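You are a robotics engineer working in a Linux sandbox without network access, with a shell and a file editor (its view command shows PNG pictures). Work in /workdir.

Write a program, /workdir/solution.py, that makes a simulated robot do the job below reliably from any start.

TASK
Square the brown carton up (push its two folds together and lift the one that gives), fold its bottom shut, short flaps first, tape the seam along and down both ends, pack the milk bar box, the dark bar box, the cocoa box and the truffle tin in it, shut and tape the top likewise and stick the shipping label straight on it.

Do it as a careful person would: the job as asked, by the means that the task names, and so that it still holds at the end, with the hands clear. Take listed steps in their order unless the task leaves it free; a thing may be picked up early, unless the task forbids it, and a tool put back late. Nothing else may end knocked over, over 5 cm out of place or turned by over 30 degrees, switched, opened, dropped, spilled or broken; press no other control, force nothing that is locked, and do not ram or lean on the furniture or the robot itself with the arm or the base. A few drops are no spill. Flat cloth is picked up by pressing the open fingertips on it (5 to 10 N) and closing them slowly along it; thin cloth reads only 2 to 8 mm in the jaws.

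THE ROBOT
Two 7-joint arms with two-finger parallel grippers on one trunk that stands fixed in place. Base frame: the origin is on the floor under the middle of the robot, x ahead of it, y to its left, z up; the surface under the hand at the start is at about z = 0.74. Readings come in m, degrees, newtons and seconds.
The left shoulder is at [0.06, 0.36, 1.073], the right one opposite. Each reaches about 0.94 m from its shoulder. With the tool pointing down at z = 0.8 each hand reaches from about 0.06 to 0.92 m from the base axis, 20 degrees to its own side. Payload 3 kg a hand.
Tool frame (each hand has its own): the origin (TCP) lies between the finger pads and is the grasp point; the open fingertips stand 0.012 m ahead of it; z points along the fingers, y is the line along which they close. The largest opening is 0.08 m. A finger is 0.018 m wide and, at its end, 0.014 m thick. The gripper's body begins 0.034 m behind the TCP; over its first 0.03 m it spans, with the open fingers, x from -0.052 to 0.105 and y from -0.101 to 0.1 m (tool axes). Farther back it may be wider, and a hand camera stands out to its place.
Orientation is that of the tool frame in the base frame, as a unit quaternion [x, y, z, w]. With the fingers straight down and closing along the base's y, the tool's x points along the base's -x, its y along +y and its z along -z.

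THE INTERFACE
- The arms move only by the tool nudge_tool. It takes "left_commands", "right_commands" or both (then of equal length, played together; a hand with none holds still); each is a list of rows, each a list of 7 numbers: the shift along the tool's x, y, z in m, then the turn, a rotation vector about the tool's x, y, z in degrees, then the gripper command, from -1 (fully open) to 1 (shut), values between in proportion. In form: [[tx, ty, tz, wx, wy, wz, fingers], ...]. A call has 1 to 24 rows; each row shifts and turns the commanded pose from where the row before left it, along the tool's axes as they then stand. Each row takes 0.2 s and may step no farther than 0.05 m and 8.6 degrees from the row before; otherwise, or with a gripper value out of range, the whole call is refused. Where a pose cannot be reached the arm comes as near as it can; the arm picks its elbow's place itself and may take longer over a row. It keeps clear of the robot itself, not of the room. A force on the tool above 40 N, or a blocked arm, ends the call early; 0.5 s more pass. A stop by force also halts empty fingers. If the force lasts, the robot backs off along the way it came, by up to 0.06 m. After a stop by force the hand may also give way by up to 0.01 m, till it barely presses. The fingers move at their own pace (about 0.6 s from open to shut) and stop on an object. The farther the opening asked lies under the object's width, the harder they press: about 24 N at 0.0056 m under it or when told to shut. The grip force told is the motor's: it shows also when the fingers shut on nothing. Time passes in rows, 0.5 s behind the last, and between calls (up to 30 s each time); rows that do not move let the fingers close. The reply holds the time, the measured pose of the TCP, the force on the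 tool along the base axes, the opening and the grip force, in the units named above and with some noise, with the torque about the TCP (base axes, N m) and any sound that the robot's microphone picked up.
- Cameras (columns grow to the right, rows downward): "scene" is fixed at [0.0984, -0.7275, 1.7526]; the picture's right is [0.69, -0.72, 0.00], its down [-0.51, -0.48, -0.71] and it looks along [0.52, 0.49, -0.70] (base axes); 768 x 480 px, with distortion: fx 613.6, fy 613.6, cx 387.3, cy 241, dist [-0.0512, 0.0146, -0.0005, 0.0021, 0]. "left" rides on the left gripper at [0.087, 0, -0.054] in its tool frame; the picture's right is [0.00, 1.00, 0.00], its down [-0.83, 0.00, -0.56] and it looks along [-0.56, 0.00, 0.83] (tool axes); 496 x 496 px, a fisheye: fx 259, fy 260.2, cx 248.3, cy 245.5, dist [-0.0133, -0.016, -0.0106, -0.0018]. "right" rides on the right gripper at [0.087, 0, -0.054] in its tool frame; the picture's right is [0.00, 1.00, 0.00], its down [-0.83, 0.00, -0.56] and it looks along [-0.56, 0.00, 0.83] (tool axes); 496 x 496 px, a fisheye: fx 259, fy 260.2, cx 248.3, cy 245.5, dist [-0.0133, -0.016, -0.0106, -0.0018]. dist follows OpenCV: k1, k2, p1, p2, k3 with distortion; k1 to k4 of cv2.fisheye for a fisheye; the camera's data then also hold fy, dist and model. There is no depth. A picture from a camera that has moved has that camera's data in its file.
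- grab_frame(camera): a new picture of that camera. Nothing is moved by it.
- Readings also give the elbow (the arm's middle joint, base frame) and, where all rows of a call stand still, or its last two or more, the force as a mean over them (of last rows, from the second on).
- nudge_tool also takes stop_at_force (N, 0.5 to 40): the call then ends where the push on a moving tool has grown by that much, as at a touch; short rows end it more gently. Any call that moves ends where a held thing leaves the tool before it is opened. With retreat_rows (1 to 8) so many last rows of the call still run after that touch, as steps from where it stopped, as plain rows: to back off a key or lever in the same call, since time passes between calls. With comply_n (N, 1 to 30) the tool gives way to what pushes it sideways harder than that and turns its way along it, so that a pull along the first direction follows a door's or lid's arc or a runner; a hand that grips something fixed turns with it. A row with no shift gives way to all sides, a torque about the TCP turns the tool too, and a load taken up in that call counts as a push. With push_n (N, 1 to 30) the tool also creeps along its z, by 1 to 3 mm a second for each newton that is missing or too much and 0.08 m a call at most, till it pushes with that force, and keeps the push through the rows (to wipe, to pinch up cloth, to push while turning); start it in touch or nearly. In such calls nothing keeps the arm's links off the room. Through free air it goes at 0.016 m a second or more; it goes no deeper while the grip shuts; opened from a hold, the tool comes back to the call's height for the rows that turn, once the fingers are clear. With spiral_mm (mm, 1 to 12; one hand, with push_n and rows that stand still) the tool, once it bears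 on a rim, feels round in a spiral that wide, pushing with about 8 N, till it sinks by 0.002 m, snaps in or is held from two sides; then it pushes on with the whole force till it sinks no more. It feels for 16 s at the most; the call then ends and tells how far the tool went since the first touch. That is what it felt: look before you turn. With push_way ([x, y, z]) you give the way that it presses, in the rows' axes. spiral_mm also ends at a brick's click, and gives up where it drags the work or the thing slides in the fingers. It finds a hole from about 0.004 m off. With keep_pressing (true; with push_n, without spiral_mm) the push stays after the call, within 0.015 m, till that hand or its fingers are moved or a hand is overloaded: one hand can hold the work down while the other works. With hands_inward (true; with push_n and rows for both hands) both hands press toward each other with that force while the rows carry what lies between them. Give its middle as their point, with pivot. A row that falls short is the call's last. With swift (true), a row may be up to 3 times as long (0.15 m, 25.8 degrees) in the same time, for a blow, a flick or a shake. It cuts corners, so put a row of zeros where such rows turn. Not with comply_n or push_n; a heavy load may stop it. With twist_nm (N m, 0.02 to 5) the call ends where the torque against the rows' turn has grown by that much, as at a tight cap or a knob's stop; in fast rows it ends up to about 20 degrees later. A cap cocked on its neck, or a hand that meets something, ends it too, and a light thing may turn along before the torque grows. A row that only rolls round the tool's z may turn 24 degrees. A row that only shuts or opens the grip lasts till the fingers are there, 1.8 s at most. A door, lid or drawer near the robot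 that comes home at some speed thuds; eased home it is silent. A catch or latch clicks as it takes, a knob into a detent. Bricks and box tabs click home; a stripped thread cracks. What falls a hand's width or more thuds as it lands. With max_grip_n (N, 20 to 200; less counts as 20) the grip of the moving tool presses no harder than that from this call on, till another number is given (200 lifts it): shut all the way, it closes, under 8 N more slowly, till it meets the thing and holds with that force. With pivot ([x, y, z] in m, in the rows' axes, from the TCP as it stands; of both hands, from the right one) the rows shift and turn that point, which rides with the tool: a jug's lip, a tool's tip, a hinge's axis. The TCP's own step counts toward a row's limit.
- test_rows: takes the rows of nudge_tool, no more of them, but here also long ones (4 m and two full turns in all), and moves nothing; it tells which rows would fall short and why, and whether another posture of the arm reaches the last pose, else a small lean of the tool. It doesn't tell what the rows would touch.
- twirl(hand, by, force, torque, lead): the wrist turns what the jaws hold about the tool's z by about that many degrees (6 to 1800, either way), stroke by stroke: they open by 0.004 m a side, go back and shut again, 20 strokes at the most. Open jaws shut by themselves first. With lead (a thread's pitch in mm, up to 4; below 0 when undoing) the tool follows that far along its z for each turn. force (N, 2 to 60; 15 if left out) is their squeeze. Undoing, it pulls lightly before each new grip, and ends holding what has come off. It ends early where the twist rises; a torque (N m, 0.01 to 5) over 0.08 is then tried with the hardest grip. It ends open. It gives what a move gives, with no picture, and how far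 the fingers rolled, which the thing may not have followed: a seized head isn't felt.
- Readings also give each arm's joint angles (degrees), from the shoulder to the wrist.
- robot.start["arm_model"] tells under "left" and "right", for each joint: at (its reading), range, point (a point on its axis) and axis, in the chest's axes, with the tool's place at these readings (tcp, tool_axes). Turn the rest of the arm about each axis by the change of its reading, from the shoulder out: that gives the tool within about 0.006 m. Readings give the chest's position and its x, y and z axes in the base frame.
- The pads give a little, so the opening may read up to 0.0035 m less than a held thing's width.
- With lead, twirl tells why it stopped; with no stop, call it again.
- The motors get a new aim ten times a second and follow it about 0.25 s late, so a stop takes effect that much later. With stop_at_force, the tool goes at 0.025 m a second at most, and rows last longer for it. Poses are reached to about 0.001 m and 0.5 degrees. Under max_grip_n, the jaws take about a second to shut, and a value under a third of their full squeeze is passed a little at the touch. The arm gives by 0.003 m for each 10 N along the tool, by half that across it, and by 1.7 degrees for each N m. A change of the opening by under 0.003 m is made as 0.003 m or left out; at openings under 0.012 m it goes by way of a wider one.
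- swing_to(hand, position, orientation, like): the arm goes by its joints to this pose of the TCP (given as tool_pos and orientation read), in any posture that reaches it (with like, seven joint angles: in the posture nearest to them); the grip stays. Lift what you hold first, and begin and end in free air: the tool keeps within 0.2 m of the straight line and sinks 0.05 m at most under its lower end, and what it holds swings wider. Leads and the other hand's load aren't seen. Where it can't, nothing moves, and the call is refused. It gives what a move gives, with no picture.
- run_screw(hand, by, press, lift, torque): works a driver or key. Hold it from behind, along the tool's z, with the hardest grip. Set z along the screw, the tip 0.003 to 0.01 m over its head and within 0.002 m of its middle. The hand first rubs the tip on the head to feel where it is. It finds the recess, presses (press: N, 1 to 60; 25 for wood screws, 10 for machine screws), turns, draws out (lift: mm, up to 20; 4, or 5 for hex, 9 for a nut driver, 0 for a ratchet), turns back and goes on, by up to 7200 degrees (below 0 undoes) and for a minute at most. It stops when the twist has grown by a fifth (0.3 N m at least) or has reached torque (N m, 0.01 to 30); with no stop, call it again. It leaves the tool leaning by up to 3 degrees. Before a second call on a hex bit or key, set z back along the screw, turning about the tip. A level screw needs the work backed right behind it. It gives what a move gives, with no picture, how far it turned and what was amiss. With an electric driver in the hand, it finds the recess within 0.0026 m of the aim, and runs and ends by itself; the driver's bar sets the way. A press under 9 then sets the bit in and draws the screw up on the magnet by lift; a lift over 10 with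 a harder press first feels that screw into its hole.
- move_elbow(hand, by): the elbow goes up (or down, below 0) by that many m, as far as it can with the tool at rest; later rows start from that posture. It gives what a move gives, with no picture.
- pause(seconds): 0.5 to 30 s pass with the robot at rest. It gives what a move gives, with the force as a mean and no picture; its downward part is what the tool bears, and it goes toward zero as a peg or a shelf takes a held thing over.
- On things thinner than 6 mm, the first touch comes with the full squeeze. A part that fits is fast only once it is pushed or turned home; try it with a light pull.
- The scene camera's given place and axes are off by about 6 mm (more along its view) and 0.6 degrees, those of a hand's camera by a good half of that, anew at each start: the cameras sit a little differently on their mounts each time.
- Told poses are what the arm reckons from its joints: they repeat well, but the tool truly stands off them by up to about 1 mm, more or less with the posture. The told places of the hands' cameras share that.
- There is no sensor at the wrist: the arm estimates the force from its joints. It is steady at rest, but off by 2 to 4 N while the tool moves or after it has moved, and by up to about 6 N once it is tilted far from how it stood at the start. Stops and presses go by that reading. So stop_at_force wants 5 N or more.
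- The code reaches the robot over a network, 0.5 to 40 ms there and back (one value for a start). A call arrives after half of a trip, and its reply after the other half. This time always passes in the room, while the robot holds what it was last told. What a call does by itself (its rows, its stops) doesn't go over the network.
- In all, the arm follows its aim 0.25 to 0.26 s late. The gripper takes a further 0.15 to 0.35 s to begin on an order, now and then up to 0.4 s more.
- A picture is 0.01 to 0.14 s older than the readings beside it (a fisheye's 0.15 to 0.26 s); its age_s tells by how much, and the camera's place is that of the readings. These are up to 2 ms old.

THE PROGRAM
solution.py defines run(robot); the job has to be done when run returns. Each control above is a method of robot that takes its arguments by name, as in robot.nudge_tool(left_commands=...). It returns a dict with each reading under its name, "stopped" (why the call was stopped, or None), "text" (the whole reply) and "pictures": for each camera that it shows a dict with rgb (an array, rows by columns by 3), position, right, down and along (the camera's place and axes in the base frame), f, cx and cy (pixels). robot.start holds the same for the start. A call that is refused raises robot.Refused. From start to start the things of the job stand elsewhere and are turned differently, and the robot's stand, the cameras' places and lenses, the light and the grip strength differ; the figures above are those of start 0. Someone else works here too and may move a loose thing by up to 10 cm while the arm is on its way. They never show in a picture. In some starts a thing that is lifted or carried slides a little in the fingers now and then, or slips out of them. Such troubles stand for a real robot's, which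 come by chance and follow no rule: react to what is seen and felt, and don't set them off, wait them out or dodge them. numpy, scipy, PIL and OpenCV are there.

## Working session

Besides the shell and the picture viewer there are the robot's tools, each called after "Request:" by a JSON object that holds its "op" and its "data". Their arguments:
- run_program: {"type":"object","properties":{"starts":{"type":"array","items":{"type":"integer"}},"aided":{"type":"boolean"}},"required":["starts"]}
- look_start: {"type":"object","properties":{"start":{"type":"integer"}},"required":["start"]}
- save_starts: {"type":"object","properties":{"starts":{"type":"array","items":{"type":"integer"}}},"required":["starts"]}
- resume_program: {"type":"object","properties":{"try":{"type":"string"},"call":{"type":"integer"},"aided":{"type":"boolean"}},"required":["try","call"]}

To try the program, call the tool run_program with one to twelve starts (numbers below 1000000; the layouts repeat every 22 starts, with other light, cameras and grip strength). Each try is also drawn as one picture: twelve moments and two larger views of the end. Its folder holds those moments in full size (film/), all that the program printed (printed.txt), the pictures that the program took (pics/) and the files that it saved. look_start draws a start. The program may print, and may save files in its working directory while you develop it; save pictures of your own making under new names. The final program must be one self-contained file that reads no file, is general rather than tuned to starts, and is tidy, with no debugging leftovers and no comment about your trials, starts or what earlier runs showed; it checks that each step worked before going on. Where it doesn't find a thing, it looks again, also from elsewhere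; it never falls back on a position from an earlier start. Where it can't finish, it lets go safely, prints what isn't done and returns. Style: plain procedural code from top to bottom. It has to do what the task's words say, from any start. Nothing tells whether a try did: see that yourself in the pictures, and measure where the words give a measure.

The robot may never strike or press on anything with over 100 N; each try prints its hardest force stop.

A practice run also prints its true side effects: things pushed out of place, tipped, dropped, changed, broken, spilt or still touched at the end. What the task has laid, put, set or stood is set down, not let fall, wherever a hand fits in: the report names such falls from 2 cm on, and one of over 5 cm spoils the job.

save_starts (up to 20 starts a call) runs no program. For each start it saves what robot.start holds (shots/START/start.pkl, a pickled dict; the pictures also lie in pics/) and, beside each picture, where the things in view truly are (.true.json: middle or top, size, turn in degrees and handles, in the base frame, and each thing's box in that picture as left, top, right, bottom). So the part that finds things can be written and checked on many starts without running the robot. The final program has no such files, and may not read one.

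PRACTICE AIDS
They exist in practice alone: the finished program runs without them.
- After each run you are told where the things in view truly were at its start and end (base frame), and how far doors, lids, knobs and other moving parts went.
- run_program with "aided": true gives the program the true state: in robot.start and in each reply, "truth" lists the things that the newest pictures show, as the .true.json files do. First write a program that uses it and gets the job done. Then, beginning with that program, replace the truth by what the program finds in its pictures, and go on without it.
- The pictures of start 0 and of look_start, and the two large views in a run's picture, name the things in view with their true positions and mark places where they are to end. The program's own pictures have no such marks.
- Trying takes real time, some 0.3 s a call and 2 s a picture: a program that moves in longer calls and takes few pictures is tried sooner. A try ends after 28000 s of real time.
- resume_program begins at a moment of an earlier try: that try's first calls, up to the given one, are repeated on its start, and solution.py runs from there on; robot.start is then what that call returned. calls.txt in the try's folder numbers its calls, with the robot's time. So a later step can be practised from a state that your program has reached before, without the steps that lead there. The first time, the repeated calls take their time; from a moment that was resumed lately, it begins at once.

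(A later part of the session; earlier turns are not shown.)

```bash
cd /workdir && wc -l src/*.py && ls runs | tail -20
```

```text
  235 src/core.py
   45 src/devlog.py
   43 src/devrun.py
   48 src/devvision.py
   55 src/dry.py
  998 src/job.py
   14 src/mk.py
   67 src/truthfind.py
  407 src/vision.py
   27 src/x1.py
   33 src/x2.py
 1972 total
066_start6
066_start8
067_start0
067_start1
067_start16
067_start2
067_start5
067_start8
068_start0
068_start14
068_start2
068_start8
069_start1
069_start10
069_start14
069_start2
069_start4
069_start5
069_start7
069_start9
```

```bash
cd /workdir && cat src/core.py
```

```text
"""Erect a flat carton, tape its bottom, pack four goods, tape its top and label it."""
import math
import re

import cv2
import numpy as np
from scipy.ndimage import map_coordinates
from scipy.optimize import least_squares
from scipy.spatial.transform import Rotation

X, Y, Z = np.eye(3)
HANDS = ('left', 'right')
TABLE = 0.74
S = {}  # what is known of the robot and of the things on the table


class Trouble(Exception):
    """A step did not go as planned."""


def expect(condition, complaint):
    if not condition:
        raise Trouble(complaint)


# ---------------------------------------------------------------- poses: (place, axes)

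def vec(*a):
    return np.array(a, float)


def unit(v):
    return v / np.linalg.norm(v, axis=-1, keepdims=True)


def sin(deg):
    return math.sin(math.radians(deg))


def cos(deg):
    return math.cos(math.radians(deg))


def rot(axis, deg):
    K = np.array([[0, -axis[2], axis[1]], [axis[2], 0, -axis[0]], [-axis[1], axis[0], 0]])
    return np.eye(3) + sin(deg) * K + (1 - cos(deg)) * K @ K


def turn_between(A, B):
    """Rotation vector in degrees, in A's axes, that turns A into B."""
    return np.degrees(Rotation.from_matrix(A.T @ B).as_rotvec())


def axes(z, y):
    z = unit(z)
    y = unit(y - z * (y @ z))
    return np.column_stack([np.cross(y, z), y, z])


def on(frame, pose):
    return frame[0] + frame[1] @ pose[0], frame[1] @ pose[1]


def shifted(pose, by):
    return pose[0] + by, pose[1]


def backed(pose, by):
    return shifted(pose, -by * pose[1][:, 2])


def at_height(pose, z):
    return vec(pose[0][0], pose[0][1], z), pose[1]


def upright(place, z=TABLE):
    """The frame of a thing at place = (x, y, yaw)."""
    return vec(place[0], place[1], z), rot(Z, place[2])


def blend(a, b, k):
    turn = Rotation.from_rotvec(np.radians(turn_between(a[1], b[1])) * k).as_matrix()
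    return a[0] + (b[0] - a[0]) * k, a[1] @ turn


def span(a, b, step):
    return np.linspace(a, b, math.ceil(abs(b - a) / step) + 1)


# ---------------------------------------------------------------- the arms' kinematics

def forward(hand, q):
    """The tool's pose, and the joints' points and axes, at the joint angles q."""
    model = S['model'][hand]
    R, t, points, lines = np.eye(3), S['chest'], [], []
    for angle, point, axis in zip(q - model['at'], model['point'], unit(model['axis'])):
        points.append(R @ point + t)
        lines.append(R @ axis)
        turn = rot(axis, angle)
        t, R = t + R @ (point - turn @ point), R @ turn
    return (R @ model['tcp'] + t, R @ model['tool_axes'].T), np.array(points), np.array(lines)


def solve(hand, pose, seed, spare=1.0):
    """Joint angles near the seed that reach the pose with room to spare, or None."""
    low, high = S['model'][hand]['range'].T + spare * np.array([(5, 5, 5, 26, 5, 5, 28), (-5, -5, -5, -6, -5, -5, -22)])
    q = np.clip(seed, low, high)
    for _ in range(40):
        (p, R), points, lines = forward(hand, q)
        miss = np.r_[pose[0] - p, 0.3 * Rotation.from_matrix(pose[1] @ R.T).as_rotvec()]
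        if np.linalg.norm(miss) < 5e-4:
            return q
        J = np.vstack([np.cross(lines, p - points).T, 0.3 * lines.T])
        for _ in range(2):
            dq = np.degrees(J.T @ np.linalg.solve(J @ J.T + 2e-4 * np.eye(6), miss))
            J = J * ~((dq < 0) & (q <= low) | (dq > 0) & (q >= high))
        q = np.clip(q + dq * min(1, 20 / (np.abs(dq).max() + 1e-9)), low, high)
    return None


def natural(hand, pose):
    """A first guess at the joint angles for a hand that points roughly down."""
    mirror = 1 if hand == 'left' else -1
    reach = pose[0] - S['chest'] - S['model'][hand]['point'][0]
    bearing = mirror * math.degrees(math.atan2(reach[1], reach[0]))
    roll = mirror * math.degrees(math.atan2(-pose[1][1, 0], -pose[1][0, 0])) - bearing
    return vec(-bearing, 30, 0, 100, 0, 55, (roll + 225) % 360 - 225)


def posture(hand, pose, spare=1.0):
    return solve(hand, pose, natural(hand, pose), spare)


# ---------------------------------------------------------------- moving

def call(name, **arguments):
    """Use one of the robot's controls and note what it tells."""
    try:
        reply = getattr(S['robot'], name)(**arguments)
    except S['robot'].Refused as refusal:
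        raise Trouble('%s was refused: %s' % (name, refusal))
    note(reply)
    return reply


def note(reply):
    S['heard'] += ' '.join(re.findall(r'heard:.*', reply['text']))
    if 'left_tool_pos' in reply:
        S['reply'] = reply
        for hand in HANDS:
            S['at'][hand] = vec(*reply[hand + '_tool_pos']), Rotation.from_quat(reply[hand + '_orientation']).as_matrix()
    log_reply(reply)  # DEV


def reading(hand, name):
    return np.array(S['reply']['%s_%s' % (hand, name)])


def go(left=None, right=None, step=0.045, turn=8.0, touch=None):
    """Lead the hands through their lists of poses, in step with each other.

    With touch (N) the move ends at such a contact; the result tells whether it ran to its end."""
    ways = {hand: [S['aim'][hand]] + list(way) for hand, way in zip(HANDS, (left, right)) if way}
    stations = []
    for leg in zip(*[zip(way, way[1:]) for way in ways.values()]):
        count = max(max(np.linalg.norm(b[0] - a[0]) / step, np.linalg.norm(turn_between(a[1], b[1])) / turn) for a, b in leg)
        count = max(1, math.ceil(count - 1e-6))
        stations += [{hand: blend(a, b, (i + 1) / count) for hand, (a, b) in zip(ways, leg)} for i in range(count)]
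    while stations:
        rows = {}
        for hand in ways:
            poses = [S['aim'][hand]] + [station[hand] for station in stations[:24]]
            jaws = float(np.clip(1 - S['jaws'][hand] / 0.04, -1, 1))
            rows[hand + '_commands'] = [[*map(float, a[1].T @ (b[0] - a[0])), *map(float, turn_between(a[1], b[1])), jaws]
                                        for a, b in zip(poses, poses[1:])]
        reply = call('nudge_tool', **rows, **({'stop_at_force': touch} if touch else {}))
        short = re.search(r'out of reach.*?row (\d+)', reply['text'])
        if not reply['stopped'] and not short:
            S['aim'].update(stations[:24][-1])
            stations = stations[24:]
            continue
        S['aim'].update({hand: S['at'][hand] for hand in ways})
        if reply['stopped']:
            expect(touch and 'as was asked' in reply['stopped'], 'a move was stopped: %s' % reply['stopped'])
            return False
        row = int(short.group(1))
        expect(all(np.linalg.norm(stations[row - 1][hand][0] - S['at'][hand][0]) < 0.012 for hand in ways), 'a pose is out of reach')
        rest = {hand: [station[hand] for station in stations[row:]] for hand in ways}
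        return go(**rest, step=step, turn=turn, touch=touch) if stations[row:] else True
    return True


def go_one(hand, *way, **options):
    return go(**{hand: way}, **options)


def go_both(*pairs, **options):
    return go([pair[0] for pair in pairs], [pair[1] for pair in pairs], **options)


def set_jaws(**openings):
    """Open or shut the named hands' jaws where they stand."""
    S['jaws'].update(openings)
    go(**{hand: [S['aim'][hand]] * 4 for hand in openings})


def settle(hand):
    """In free air: make up for what the hand stands off the pose that it was led to."""
    pose, S['aim'][hand] = S['aim'][hand], S['at'][hand]
    if np.linalg.norm(pose[0] - S['at'][hand][0]) > 0.001 or np.linalg.norm(turn_between(pose[1], S['at'][hand][1])) > 0.4:
        go_one(hand, pose)


def travel(hand, pose, like=None):
    """Go straight through free air to a pose, turning the way round that the wrist allows."""
    goal = posture(hand, pose, 0.4) if like is None else solve(hand, pose, vec(*like), 0.4)
    expect(goal is not None, 'the %s arm cannot reach a pose' % hand)
    q, p = reading(hand, 'joint angles'), S['aim'][hand][0]
    shares = np.linspace(0, 1, 2 + int(np.abs(goal - q).max() / 20))[1:-1]
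    go_one(hand, *[(p + (pose[0] - p) * k, forward(hand, q + (goal - q) * k)[0][1]) for k in shares], pose)
    if np.abs(goal - reading(hand, 'joint angles')).max() > (25 if like else 50):
        log('swing', hand, pose[0], reading(hand, 'joint angles').astype(int), goal.astype(int))  # DEV
        reply = call('swing_to', hand=hand, position=pose[0].tolist(), like=goal.tolist(),
                     orientation=Rotation.from_matrix(pose[1]).as_quat().tolist())
        S['aim'][hand] = S['at'][hand]
        expect(not reply['stopped'], 'a swing was stopped: %s' % reply['stopped'])
    S['aim'][hand] = S['at'][hand]


def camera_pose(target, bearing, tilt, distance):
    """The tool's pose that has its camera look at the target along a bearing, tilted up from straight down."""
    level = rot(Z, bearing)
    along = level @ vec(sin(tilt), 0, -cos(tilt))
    R = axes(along, level @ Y) @ axes(vec(-0.56, 0, 0.83), Y).T
    return target - along * distance - R @ vec(0.087, 0, -0.054), R
```

```bash
cd /workdir && cat src/vision.py
```

```text
# ---------------------------------------------------------------- pictures

# A colour's hue and its spread in degrees, its least saturation, and a mix of red, green and blue that shows its edges.
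TINTS = {'board': (60, 28, 0.2, (1, 0, -1)), 'orange': (55, 22, 0.55, (1, 0, -1)), 'green': (116, 25, 0.45, (0, 1, -1)),
         'blue': (-95, 35, 0.25, (-0.5, -0.5, 1)), 'red': (0, 24, 0.45, (1, -0.5, -0.5))}


def grid(*ranges):
    return np.stack(np.meshgrid(*ranges, indexing='ij'), -1).reshape(-1, len(ranges))


def placed(frame, points):
    return points @ frame[1].T + frame[0]


def brick(low, high):
    return grid(*zip(low, high))


def drum(x, y, radius, low, high):
    return np.array([(x + radius * cos(a), y + radius * sin(a), z) for a in range(0, 360, 18) for z in (low, high)])


def eye(view):
    """The camera's true pose: the told one, corrected for how it sits on its mount."""
    return on(view['pose'], S['mounts'][view['hand']])


def project(view, points):
    p, R = eye(view)
    d = (points - p) @ R
    radius = np.hypot(d[..., 0], d[..., 1]) + 1e-9
    angle = np.minimum(np.arctan2(radius, d[..., 2]), 1.3)
    scale = angle * np.polyval([*view['dist'][::-1], 1], angle ** 2) / radius
    return d[..., :2] * scale[..., None] * view['focus'] + view['centre']


def sample(image, pixels):
    return map_coordinates(image, [pixels[..., 1], pixels[..., 0]], order=1)


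def rim(view, solid):
    """The corners, in order, that make up a convex solid's outline."""
    p = eye(view)[0]
    along = unit(solid.mean(0) - p)
    d = (solid - p) @ axes(along, np.cross(along, vec(0.3, 0.5, 0.81)))
    return cv2.convexHull((1000 * d[:, :2] / np.maximum(d[:, 2:], 0.005)).astype(np.float32), returnPoints=False)[:, 0]


def paint(view, solids):
    image = np.zeros(view['rgb'].shape[:2], np.uint8)
    for solid in solids:
        loop = solid[rim(view, solid)]
        loop = loop[:, None] + (np.roll(loop, -1, 0) - loop)[:, None] * np.linspace(0, 0.8, 5)[:, None]
        cv2.fillPoly(image, [np.round(project(view, loop.reshape(-1, 3)) * 16).astype(np.int32)], 1, shift=4)
    return image.astype(np.float32)


def make_view(hand, shot, tool, opening):
    """A picture with its colours set against the table's grey and the hand's own parts masked."""
    rgb = shot['rgb'].astype(np.float32)
    view = {'hand': hand, 'rgb': rgb, 'focus': vec(shot['f'], shot['fy']), 'centre': vec(shot['cx'], shot['cy']), 'dist': shot['dist'],
            'pose': (vec(*shot['position']), np.column_stack([shot['right'], shot['down'], shot['along']])), 'tool': tool, 'tints': {}}
    own = [brick((-0.02, -0.101, -0.06), (0.02, 0.101, -0.033))]
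    for side in (1, -1):
        inner = side * (opening / 2 - 0.001)
        own += [np.vstack([brick((-0.01, inner, -0.008), (0.01, inner + side * 0.016, 0.013)),
                           brick((-0.011, inner + side * 0.008, -0.034), (0.011, inner + side * 0.028, -0.02))])]
    rows, columns = np.indices(rgb.shape[:2])
    lit = np.hypot(columns - shot['cx'], rows - shot['cy']) < 1.03 * shot['f']
    hidden = cv2.dilate(paint(view, [placed(tool, solid) for solid in own]), np.ones((5, 5)))
    view['free'] = (lit & (hidden == 0) & (np.cumsum(hidden, 0) < 60)).astype(np.float32)
    pixels = project(view, grid(span(0.6, 0.95, 0.01), span(-0.8, 0.25, 0.01), [TABLE]))
    table = np.column_stack([sample(rgb[..., i], pixels) for i in range(3)])[sample(view['free'], pixels) > 0.9] + 1
    chroma = -np.diff(np.log(table))
    centre = np.zeros(2)
    for limit in (0.3, 0.12, 0.06):
        near = np.linalg.norm(chroma - centre, axis=1)
        near = near <= max(limit, np.quantile(near, 0.1))
        centre = np.median(chroma[near], 0)
    view['rgb'] = rgb / (np.median(table[near, 1]) * np.exp(vec(centre[0], 0, -centre[1]))).astype(np.float32)
    return view


def picture(hand):
    call('pause', seconds=0.5)
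    shot = call('grab_frame', camera=hand)['pictures'][hand]
    keep_shot(hand, shot)  # DEV
    return make_view(hand, shot, S['at'][hand], float(reading(hand, 'finger_gap')))


def tinted(view, tint):
    """Where a view has this colour, and a signal whose steepest fall marks the colour's edge."""
    if tint not in view['tints']:
        rgb = cv2.GaussianBlur(view['rgb'], (0, 0), 0.8)
        if tint == 'white':
            signal = cv2.morphologyEx(rgb.min(2), cv2.MORPH_CLOSE, np.ones((7, 7)))
            mask = signal > 1.3
        else:
            hue, spread, least, mix = TINTS[tint]
            a, b = np.moveaxis(-np.diff(np.log(rgb + 0.05)), 2, 0)
            mask = (np.hypot(a, b) > least) & (a * cos(hue) + b * sin(hue) > np.hypot(a, b) * cos(spread))
            signal = rgb @ np.float32(mix)
        view['tints'][tint] = mask * view['free'], signal
    return view['tints'][tint]


# ---------------------------------------------------------------- fitting shapes to pictures

def match_edges(view, tint, solids, reach):
    """Points on the solids' common outline, each with its normal and the colour's edge that lies on it, if any."""
    ends, shares, first = [], [], 0
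    corners = np.vstack(solids)
    pixels = project(view, corners)
    zoom = max(1, 0.35 / np.linalg.norm(corners.mean(0) - view['pose'][0]))
    for solid in solids:
        loop = first + rim(view, solid)
        for i, j in zip(loop, np.roll(loop, -1)):
            count = int(np.linalg.norm(pixels[i] - pixels[j]) / (4 * zoom) + 0.6)
            ends += [(i, j)] * count
            shares += [(k + 0.5) / count for k in range(count)]
        first += len(solid)
    mix = np.zeros((len(ends), len(corners)))
    ends, shares = np.array(ends, int).reshape(-1, 2), np.array(shares)
    mix[np.arange(len(ends))[:, None], ends] = np.column_stack([1 - shares, shares])
    at = project(view, mix @ corners)
    along = unit(project(view, mix @ corners + 0.01 * (corners[ends[:, 1]] - corners[ends[:, 0]])) - at + 1e-9)
    normal = zoom * np.column_stack([along[:, 1], -along[:, 0]])
    shown = (sample(paint(view, solids), at + 2.5 * normal) < 0.3) & (
        sample(view['free'], at[:, None] + vec(-3, 3)[:, None] * normal[:, None]).min(1) > 0.9)
    mix, at, normal = mix[shown], at[shown], normal[shown]
    steps = np.arange(-reach - 4, reach + 4.1, 0.5)
    mask, signal = (sample(image, at[:, None] + steps[:, None] * normal[:, None]) for image in tinted(view, tint))
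    fall = np.maximum(signal[:, :-4] - signal[:, 4:], 0)
    merit = fall[:, 6:-6] * (mask[:, 4:-12] + mask[:, 7:-9] > 0.8) * (mask[:, 16:] < 0.5) / (1 + (steps[8:-8] / reach) ** 2)
    window = merit.argmax(1)[:, None] + 6 + np.arange(-3, 4)
    weights = np.take_along_axis(fall, window, 1) ** 2 + 1e-9
    offset = (weights * steps[window + 2]).sum(1) / weights.sum(1)
    found = merit.max(1, initial=0) > 0.025
    return mix[found], normal[found] / zoom ** 2, (at + offset[:, None] * normal)[found], len(at)


def edge_misses(views, solids, matches):
    """How many pixels the outline lies off its edges, but for what a blurred lens adds all round."""
    corners = np.vstack(solids)
    misses = np.concatenate([((project(view, mix @ corners) - target) * normal).sum(1)
                             for view, (mix, normal, target, _) in zip(views, matches)])
    return misses - 0.7 * np.clip(misses, -2, 2).sum() / max(len(misses), 1)


def fit(views, tint, shape, start, slack, reaches=(10, 5, 3)):
    """Adjust a shape's parameters until its outline lies on the colour's edges; also returns the share that does."""
    x = start
    for reach in reaches:
        matches = [match_edges(view, tint, shape(x), reach) for view in views]
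        x = least_squares(lambda x: np.r_[edge_misses(views, shape(x), matches), (x - start) / slack], x, x_scale=slack,
                          f_scale=reach / 4, loss='soft_l1' if reach > 3 else 'cauchy', xtol=1e-5, ftol=1e-4).x
    return x, (np.abs(edge_misses(views, shape(x), matches)) < 1.5).sum() / max(12, sum(match[3] for match in matches))


def share(views, tint, points):
    """The share of the points, in their last axis, that show the colour."""
    seen = coloured = 0
    for view in views:
        pixels = project(view, points)
        seen = seen + sample(view['free'], pixels).sum(-1)
        coloured = coloured + sample(tinted(view, tint)[0], pixels).sum(-1)
    return coloured / np.maximum(seen, 0.3 * points.shape[-2])


def search(views, tint, solids, places):
    """Of the places (x, y, yaw), those where the solids best fill, and do not exceed, a patch of the colour."""
    def scores(points, places):
        turn = np.exp(1j * np.radians(places[:, 2:])) * (points[:, 0] + 1j * points[:, 1])
        world = np.stack([turn.real + places[:, :1], turn.imag + places[:, 1:2], np.broadcast_to(points[:, 2], turn.shape)], -1)
        return share(views, tint, world)

    dice, corners = np.random.default_rng(0), np.vstack(solids)
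    inner = np.array([dice.dirichlet(np.full(len(solid), 1.5 / len(solid))) @ solid for solid in solids * 60][:60])
    ways = np.array([vec(cos(a), sin(a), 0) for a in range(0, 3600, 137)])
    loop = corners[cv2.convexHull(np.float32(1000 * corners[:, :2]), returnPoints=False)[:, 0]]
    loop = np.vstack([loop + (np.roll(loop, 1, 0) - loop) * k for k in (0, 0.25, 0.5, 0.75)])
    outward = unit((loop - corners.mean(0)) * vec(1, 1, 0))
    outer = (loop + 0.022 * outward)[(ways @ outward.T).argmax(1)]
    for count in (8, 60):
        places = places[np.argsort(0.6 * scores(outer[:count], places) - scores(inner[:count], places))[:1500]]
    ranked, best = places, []
    while len(ranked) and len(best) < 4:
        best.append(ranked[0])
        ranked = ranked[(np.abs(ranked - ranked[0]) > (0.025, 0.025, 25)).any(1)]
    return best


def locate(views, tint, shape, guess, places, rest=(), slack=()):
    """Fit a shape at its guessed place, else wherever its colour shows among the places.

    Its parameters are its place and then the rest, each of which may be off by about its slack.
    Returns them, or None if it is not seen, and the share of its outline that is."""
    slack = np.r_[0.02, 0.02, 12, slack]
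    best = (None, 0) if guess is None else fit(views, tint, shape, np.r_[guess, rest], slack)
    if best[1] < 0.75:
        for place in search(views, tint, shape(np.r_[0, 0, 0, rest]), places):
            best = max(best, fit(views, tint, shape, np.r_[place, rest], slack, (10, 8, 5, 3)), key=lambda result: result[1])
            if best[1] > 0.75:
                break
    S['support'] = best[1]  # DEV
    return best if best[1] > 0.45 else (None, 0)


# ---------------------------------------------------------------- what the things look like

SIDES = (-X, X, Y, -Y)


def flap_solid(side, a, angle, end=1):
    """A flap of the carton, opened to the angle a, on the wall at that side and on its upper (1) or lower (-1) end."""
    cross = vec(cos(a), sin(a), 0)
    if side[0]:
        out = side[0] * vec(sin(a), -cos(a), 0)
        root, half = side * 0.11 + 0.0018 * out + end * 0.047 * Z, 0.0735 * cross
    else:
        out = side
        root, half = side[1] * 0.075 * cross + 0.0018 * out + end * 0.051 * Z, 0.109 * X
    along, normal = end * cos(angle) * Z - sin(angle) * out, cos(angle) * out + end * sin(angle) * Z
    return root + brick((-1, 0, -0.0018), (1, 0.075, 0.0018)) @ np.array([half, along, normal])


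def carton_solids(frame, a, upper, lower):
    """The walls as one solid, and the flaps at both ends."""
    cross, out = vec(cos(a), sin(a), 0), vec(sin(a), -cos(a), 0)
    walls = [u * 0.11 * X + v * 0.075 * cross + w * Z + 0.0036 * skin
             for u, v, w in grid((1, -1), (1, -1), (0.0515, -0.0515)) for skin in (v * Y, u * out)]
    flaps = [flap_solid(side, a, angle, end) for end, angles in ((1, upper), (-1, lower)) for side, angle in zip(SIDES, angles)]
    return [placed(frame, solid) for solid in [np.array(walls)] + flaps]


def lying_shape(x):
    return carton_solids(lying_frame(x[:3], x[3]), x[3], np.zeros(4), np.zeros(4))


def good_shape(name):
    half = half_size(name)
    solid = drum(0, 0, half[0], 0.008, half[2] - 0.001) if 'tin' in name else brick(-half, half)
    return lambda x: [placed(upright(x, TABLE + half[2]), solid)]


def gun_shape(face):
    """Its red parts: the handle, and as much of the roll's hub as shows with this face up."""
    handle = np.vstack([brick((-0.153, -0.024, -0.014), (-0.025, -0.008, 0.014)), brick((-0.15, -0.027, -0.014), (-0.028, -0.005, 0.014)),
                        brick((-0.15, -0.024, -0.017), (-0.028, -0.008, 0.017))])
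    hub = drum(0.038, 0.01, 0.0345, 0.024 * face, 0.026 * face)
    solids = (handle, hub) if face > 0 else (np.minimum(handle, (-0.036, 1, 1)), np.maximum(hub[hub[:, 1] > 0.02], (-1, 0.022, -1)))
    return lambda x: [placed(gun_frame(x, face), solid) for solid in solids]


def label_shape(height):
    return lambda x: [placed(upright(x, height), brick((-0.057, -0.038, 0), (0.057, 0.038, 0.0002)))]


def box_shape(floored):
    return lambda x: carton_solids(upright(x, TABLE + centre_height(floored)), x[3], x[4:], np.full(4, 90 * floored))


# ---------------------------------------------------------------- finding the things

def find_pads(views):
    """The middles of the two black finger pads, which stay dark whatever lies behind them in the views."""
    brightest = cv2.GaussianBlur(np.max([view['rgb'].mean(2) for view in views], 0), (0, 0), 1)
    _, _, sizes, middles = cv2.connectedComponentsWithStats((brightest < 0.75).astype(np.uint8))
    middles = middles[(sizes[:, 4] > 1000) & (sizes[:, 4] < 2100)]
    pads = placed(views[0]['tool'], np.array([(0, 0.0442, 0.003), (0, -0.0442, 0.003)]))
    return [(pad, middle) for pad in pads for middle in middles if np.linalg.norm(project(views[0], pad) - middle) < 30]


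def calibrate(views, things):
    """Find how a camera sits on its mount, from its finger pads and from things (tint, shape, place) seen in its views."""
    def misses(x):
        S['mounts'][views[0]['hand']] = x[:3], Rotation.from_rotvec(x[3:6]).as_matrix()
        errors = [0.5 * (x - start) / slack] + [0.5 * (project(views[0], pad) - middle) for pad, middle in pads] * 50
        for (_, shape, _), place, matched in zip(things, x[6:].reshape(-1, 3), matches):
            errors.append(edge_misses(views, shape(place), matched))
        return np.concatenate(errors)

    pads, things = find_pads(views), [thing for thing in things if thing[2] is not None]
    x = start = np.concatenate([np.zeros(6)] + [place for _, _, place in things])
    slack = np.r_[0.0025, 0.0025, 0.003, 0.006, 0.006, 0.006, np.tile((0.02, 0.02, 12), len(things))]
    for reach in (5, 3):
        matches = [[match_edges(view, tint, shape(place), reach) for view in views]
                   for (tint, shape, _), place in zip(things, x[6:].reshape(-1, 3))]
        x = least_squares(misses, x, x_scale=slack, loss='soft_l1', f_scale=0.7, ftol=1e-4).x
        misses(x)
    log('mount', views[0]['hand'], (x[:6] * [1e3, 1e3, 1e3, 57.3, 57.3, 57.3]).round(1), len(pads), len(things))  # DEV


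def find_edges(views):
    """The table's near edge (x) and its left one (y): where other greys than its own begin."""
    def edge(steps, points):
        other = seen = 0
        for view in views:
            pixels = project(view, points)
            rgb, free = np.stack([sample(view['rgb'][..., i], pixels) for i in range(3)]), sample(view['free'], pixels)
            other = other + (free * (np.abs(rgb.mean(0) - 1.05) > 0.35) * (np.ptp(rgb, axis=0) < 0.25)).sum(1)
            seen = seen + free.sum(1)
        return steps[np.cumprod(other < 0.65 * seen)[1:].sum()]

    xs, ys = span(0.66, 0.45, 0.004), span(0.15, 0.55, 0.004)
    return (edge(xs, grid(xs, span(-0.1, 0.25, 0.01), [TABLE]).reshape(len(xs), -1, 3)),
            edge(ys, grid(span(0.6, 0.98, 0.01), ys, [TABLE]).reshape(-1, len(ys), 3).swapaxes(0, 1)))


def places_in(xs, ys, yaws):
    return grid(span(*xs, 0.015), span(*ys, 0.015), yaws)


def find_lying(views, place, a):
    """The place of the carton that lies on a wall, and the angle to which it is opened."""
    x = locate(views, 'board', lying_shape, place, places_in((0.55, 0.92), (-0.42, 0.1), span(-60, 68, 8)), a, 6)[0]
    return None if x is None else (x[:3], x[3])


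def likely_flaps(views, shape, x):
    """The flaps' angles that best explain the carton's colour in the views."""
    x, angles = x.copy(), span(-90, 90, 8)
    for i in range(4, 8):
        scores = -4 * np.abs(angles - x[i])
        trials = [shape(np.r_[x[:i], angle, x[i + 1:]]) for angle in angles]
        for view in views:
            gain = (2 * tinted(view, 'board')[0] - view['free']) * (1 - paint(view, trials[0][:i - 3] + trials[0][i - 2:]))
            scores = scores + [(gain * paint(view, [solids[i - 3]])).sum() for solids in trials]
        if abs(angles[scores.argmax()] - x[i]) > 10:
            x[i] = angles[scores.argmax()]
    return x[4:]


def find_box(views, box):
    """The standing carton's place, skew and flaps, from what they are expected to be."""
    shape, slack = box_shape(box['floored']), vec(3, 6, 6, 6, 6)
    places = places_in((0.52, 0.88), (-0.4, 0.02), box['place'][2] + span(-60, 60, 10))
    x = np.r_[box['place'], box['a'], box['flaps']]
    for _ in range(2):
        found = locate(views, 'board', shape, x[:3], places, x[3:], slack)[0]
        x = x if found is None else found
        flaps = likely_flaps(views, shape, x)
        if (flaps == x[4:]).all():
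            break
        x[4:] = flaps
    return None if found is None else dict(box, place=x[:3], a=x[3], flaps=x[4:])


def find_good(views, name, guess=None):
    yaws = [0] if 'tin' in name else range(0, 180, 15)
    return locate(views, GOOD_TINTS[name], good_shape(name), guess, places_in((0.52, 1.0), (-0.25, 0.48), yaws))[0]


def find_gun(views, guess=None):
    """The gun's place, and its face: 1 where it lies on its side plate, -1 where that is on top."""
    places, best = places_in((0.55, 1.0), (-0.95, 0.05), range(-180, 180, 6)), (None, 0.5)
    for face in (1, -1):
        place, support = locate(views, 'red', gun_shape(face), guess and guess[0], places)
        log('   face', face, place, '%.2f' % support)  # DEV
        best = max(best, ((place, face), support), key=lambda result: result[1])
        S['support'] = best[1]  # DEV
        if support > 0.8:
            break
    return best[0]


def find_label(views, guess=None):
    return locate(views, 'white', label_shape(TABLE + 0.075), guess, places_in((0.74, 1.0), (-0.15, 0.35), range(-60, 61, 10)))[0]


def find_stuck_label(views, guess):
    places = places_in(guess[0] + vec(-0.09, 0.09), guess[1] + vec(-0.09, 0.09), range(-90, 90, 10))
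    return locate(views, 'white', label_shape(TABLE + 0.105), guess, places)[0]


def share_inside(view, name):
    """The share of the carton's inside that shows a good's colour."""
    points = grid(span(-0.1, 0.1, 0.005), span(-0.065, 0.065, 0.005), [0.0])
    return share([view], GOOD_TINTS[name], placed(box_frame(), points))


def bare_stretches(view):
    """The stretches of the seam and the near wall whose colour is no deeper than that of the board beside them."""
    def depth(across):
        pixels = project(view, placed(box_frame(), spots[:, None] + across[:, None] * Y))
        red, blue = (sample(view['rgb'][..., i], pixels).mean(1) + 0.05 for i in (0, 2))
        return np.log(red / blue)

    spots = np.array([(SEAM * (5.5 - i) / 12, 0, 0.0528) for i in range(12)] + [(-0.114, 0, 0.042 - 0.018 * i) for i in range(3)])
    return set(3 + np.flatnonzero(depth(span(-0.014, 0.014, 0.004)) - depth(span(0.036, 0.06, 0.004)) < 0.28))


def find_grasp(view, name, grasp):
    """The grasp on a held good as it is now, after any sliding and turning between the pads; None if it is not seen."""
    def slid(x):
        return on(grasp, (vec(x[0], 0, x[1]), rot(Y, x[2])))

    def shape(x):
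        p, R = slid(x)
        return [placed(view['tool'], (good_shape(name)(np.zeros(3))[0] - TABLE * Z - p) @ R)]

    x, support = fit([view], GOOD_TINTS[name], shape, np.zeros(3), vec(0.01, 0.005, 8), (10, 8, 5, 3))
    log('held', name[:5], (x * [1e3, 1e3, 1]).round(1), 'q%.2f' % support)  # DEV
    return slid(x) if support > 0.4 else None
```

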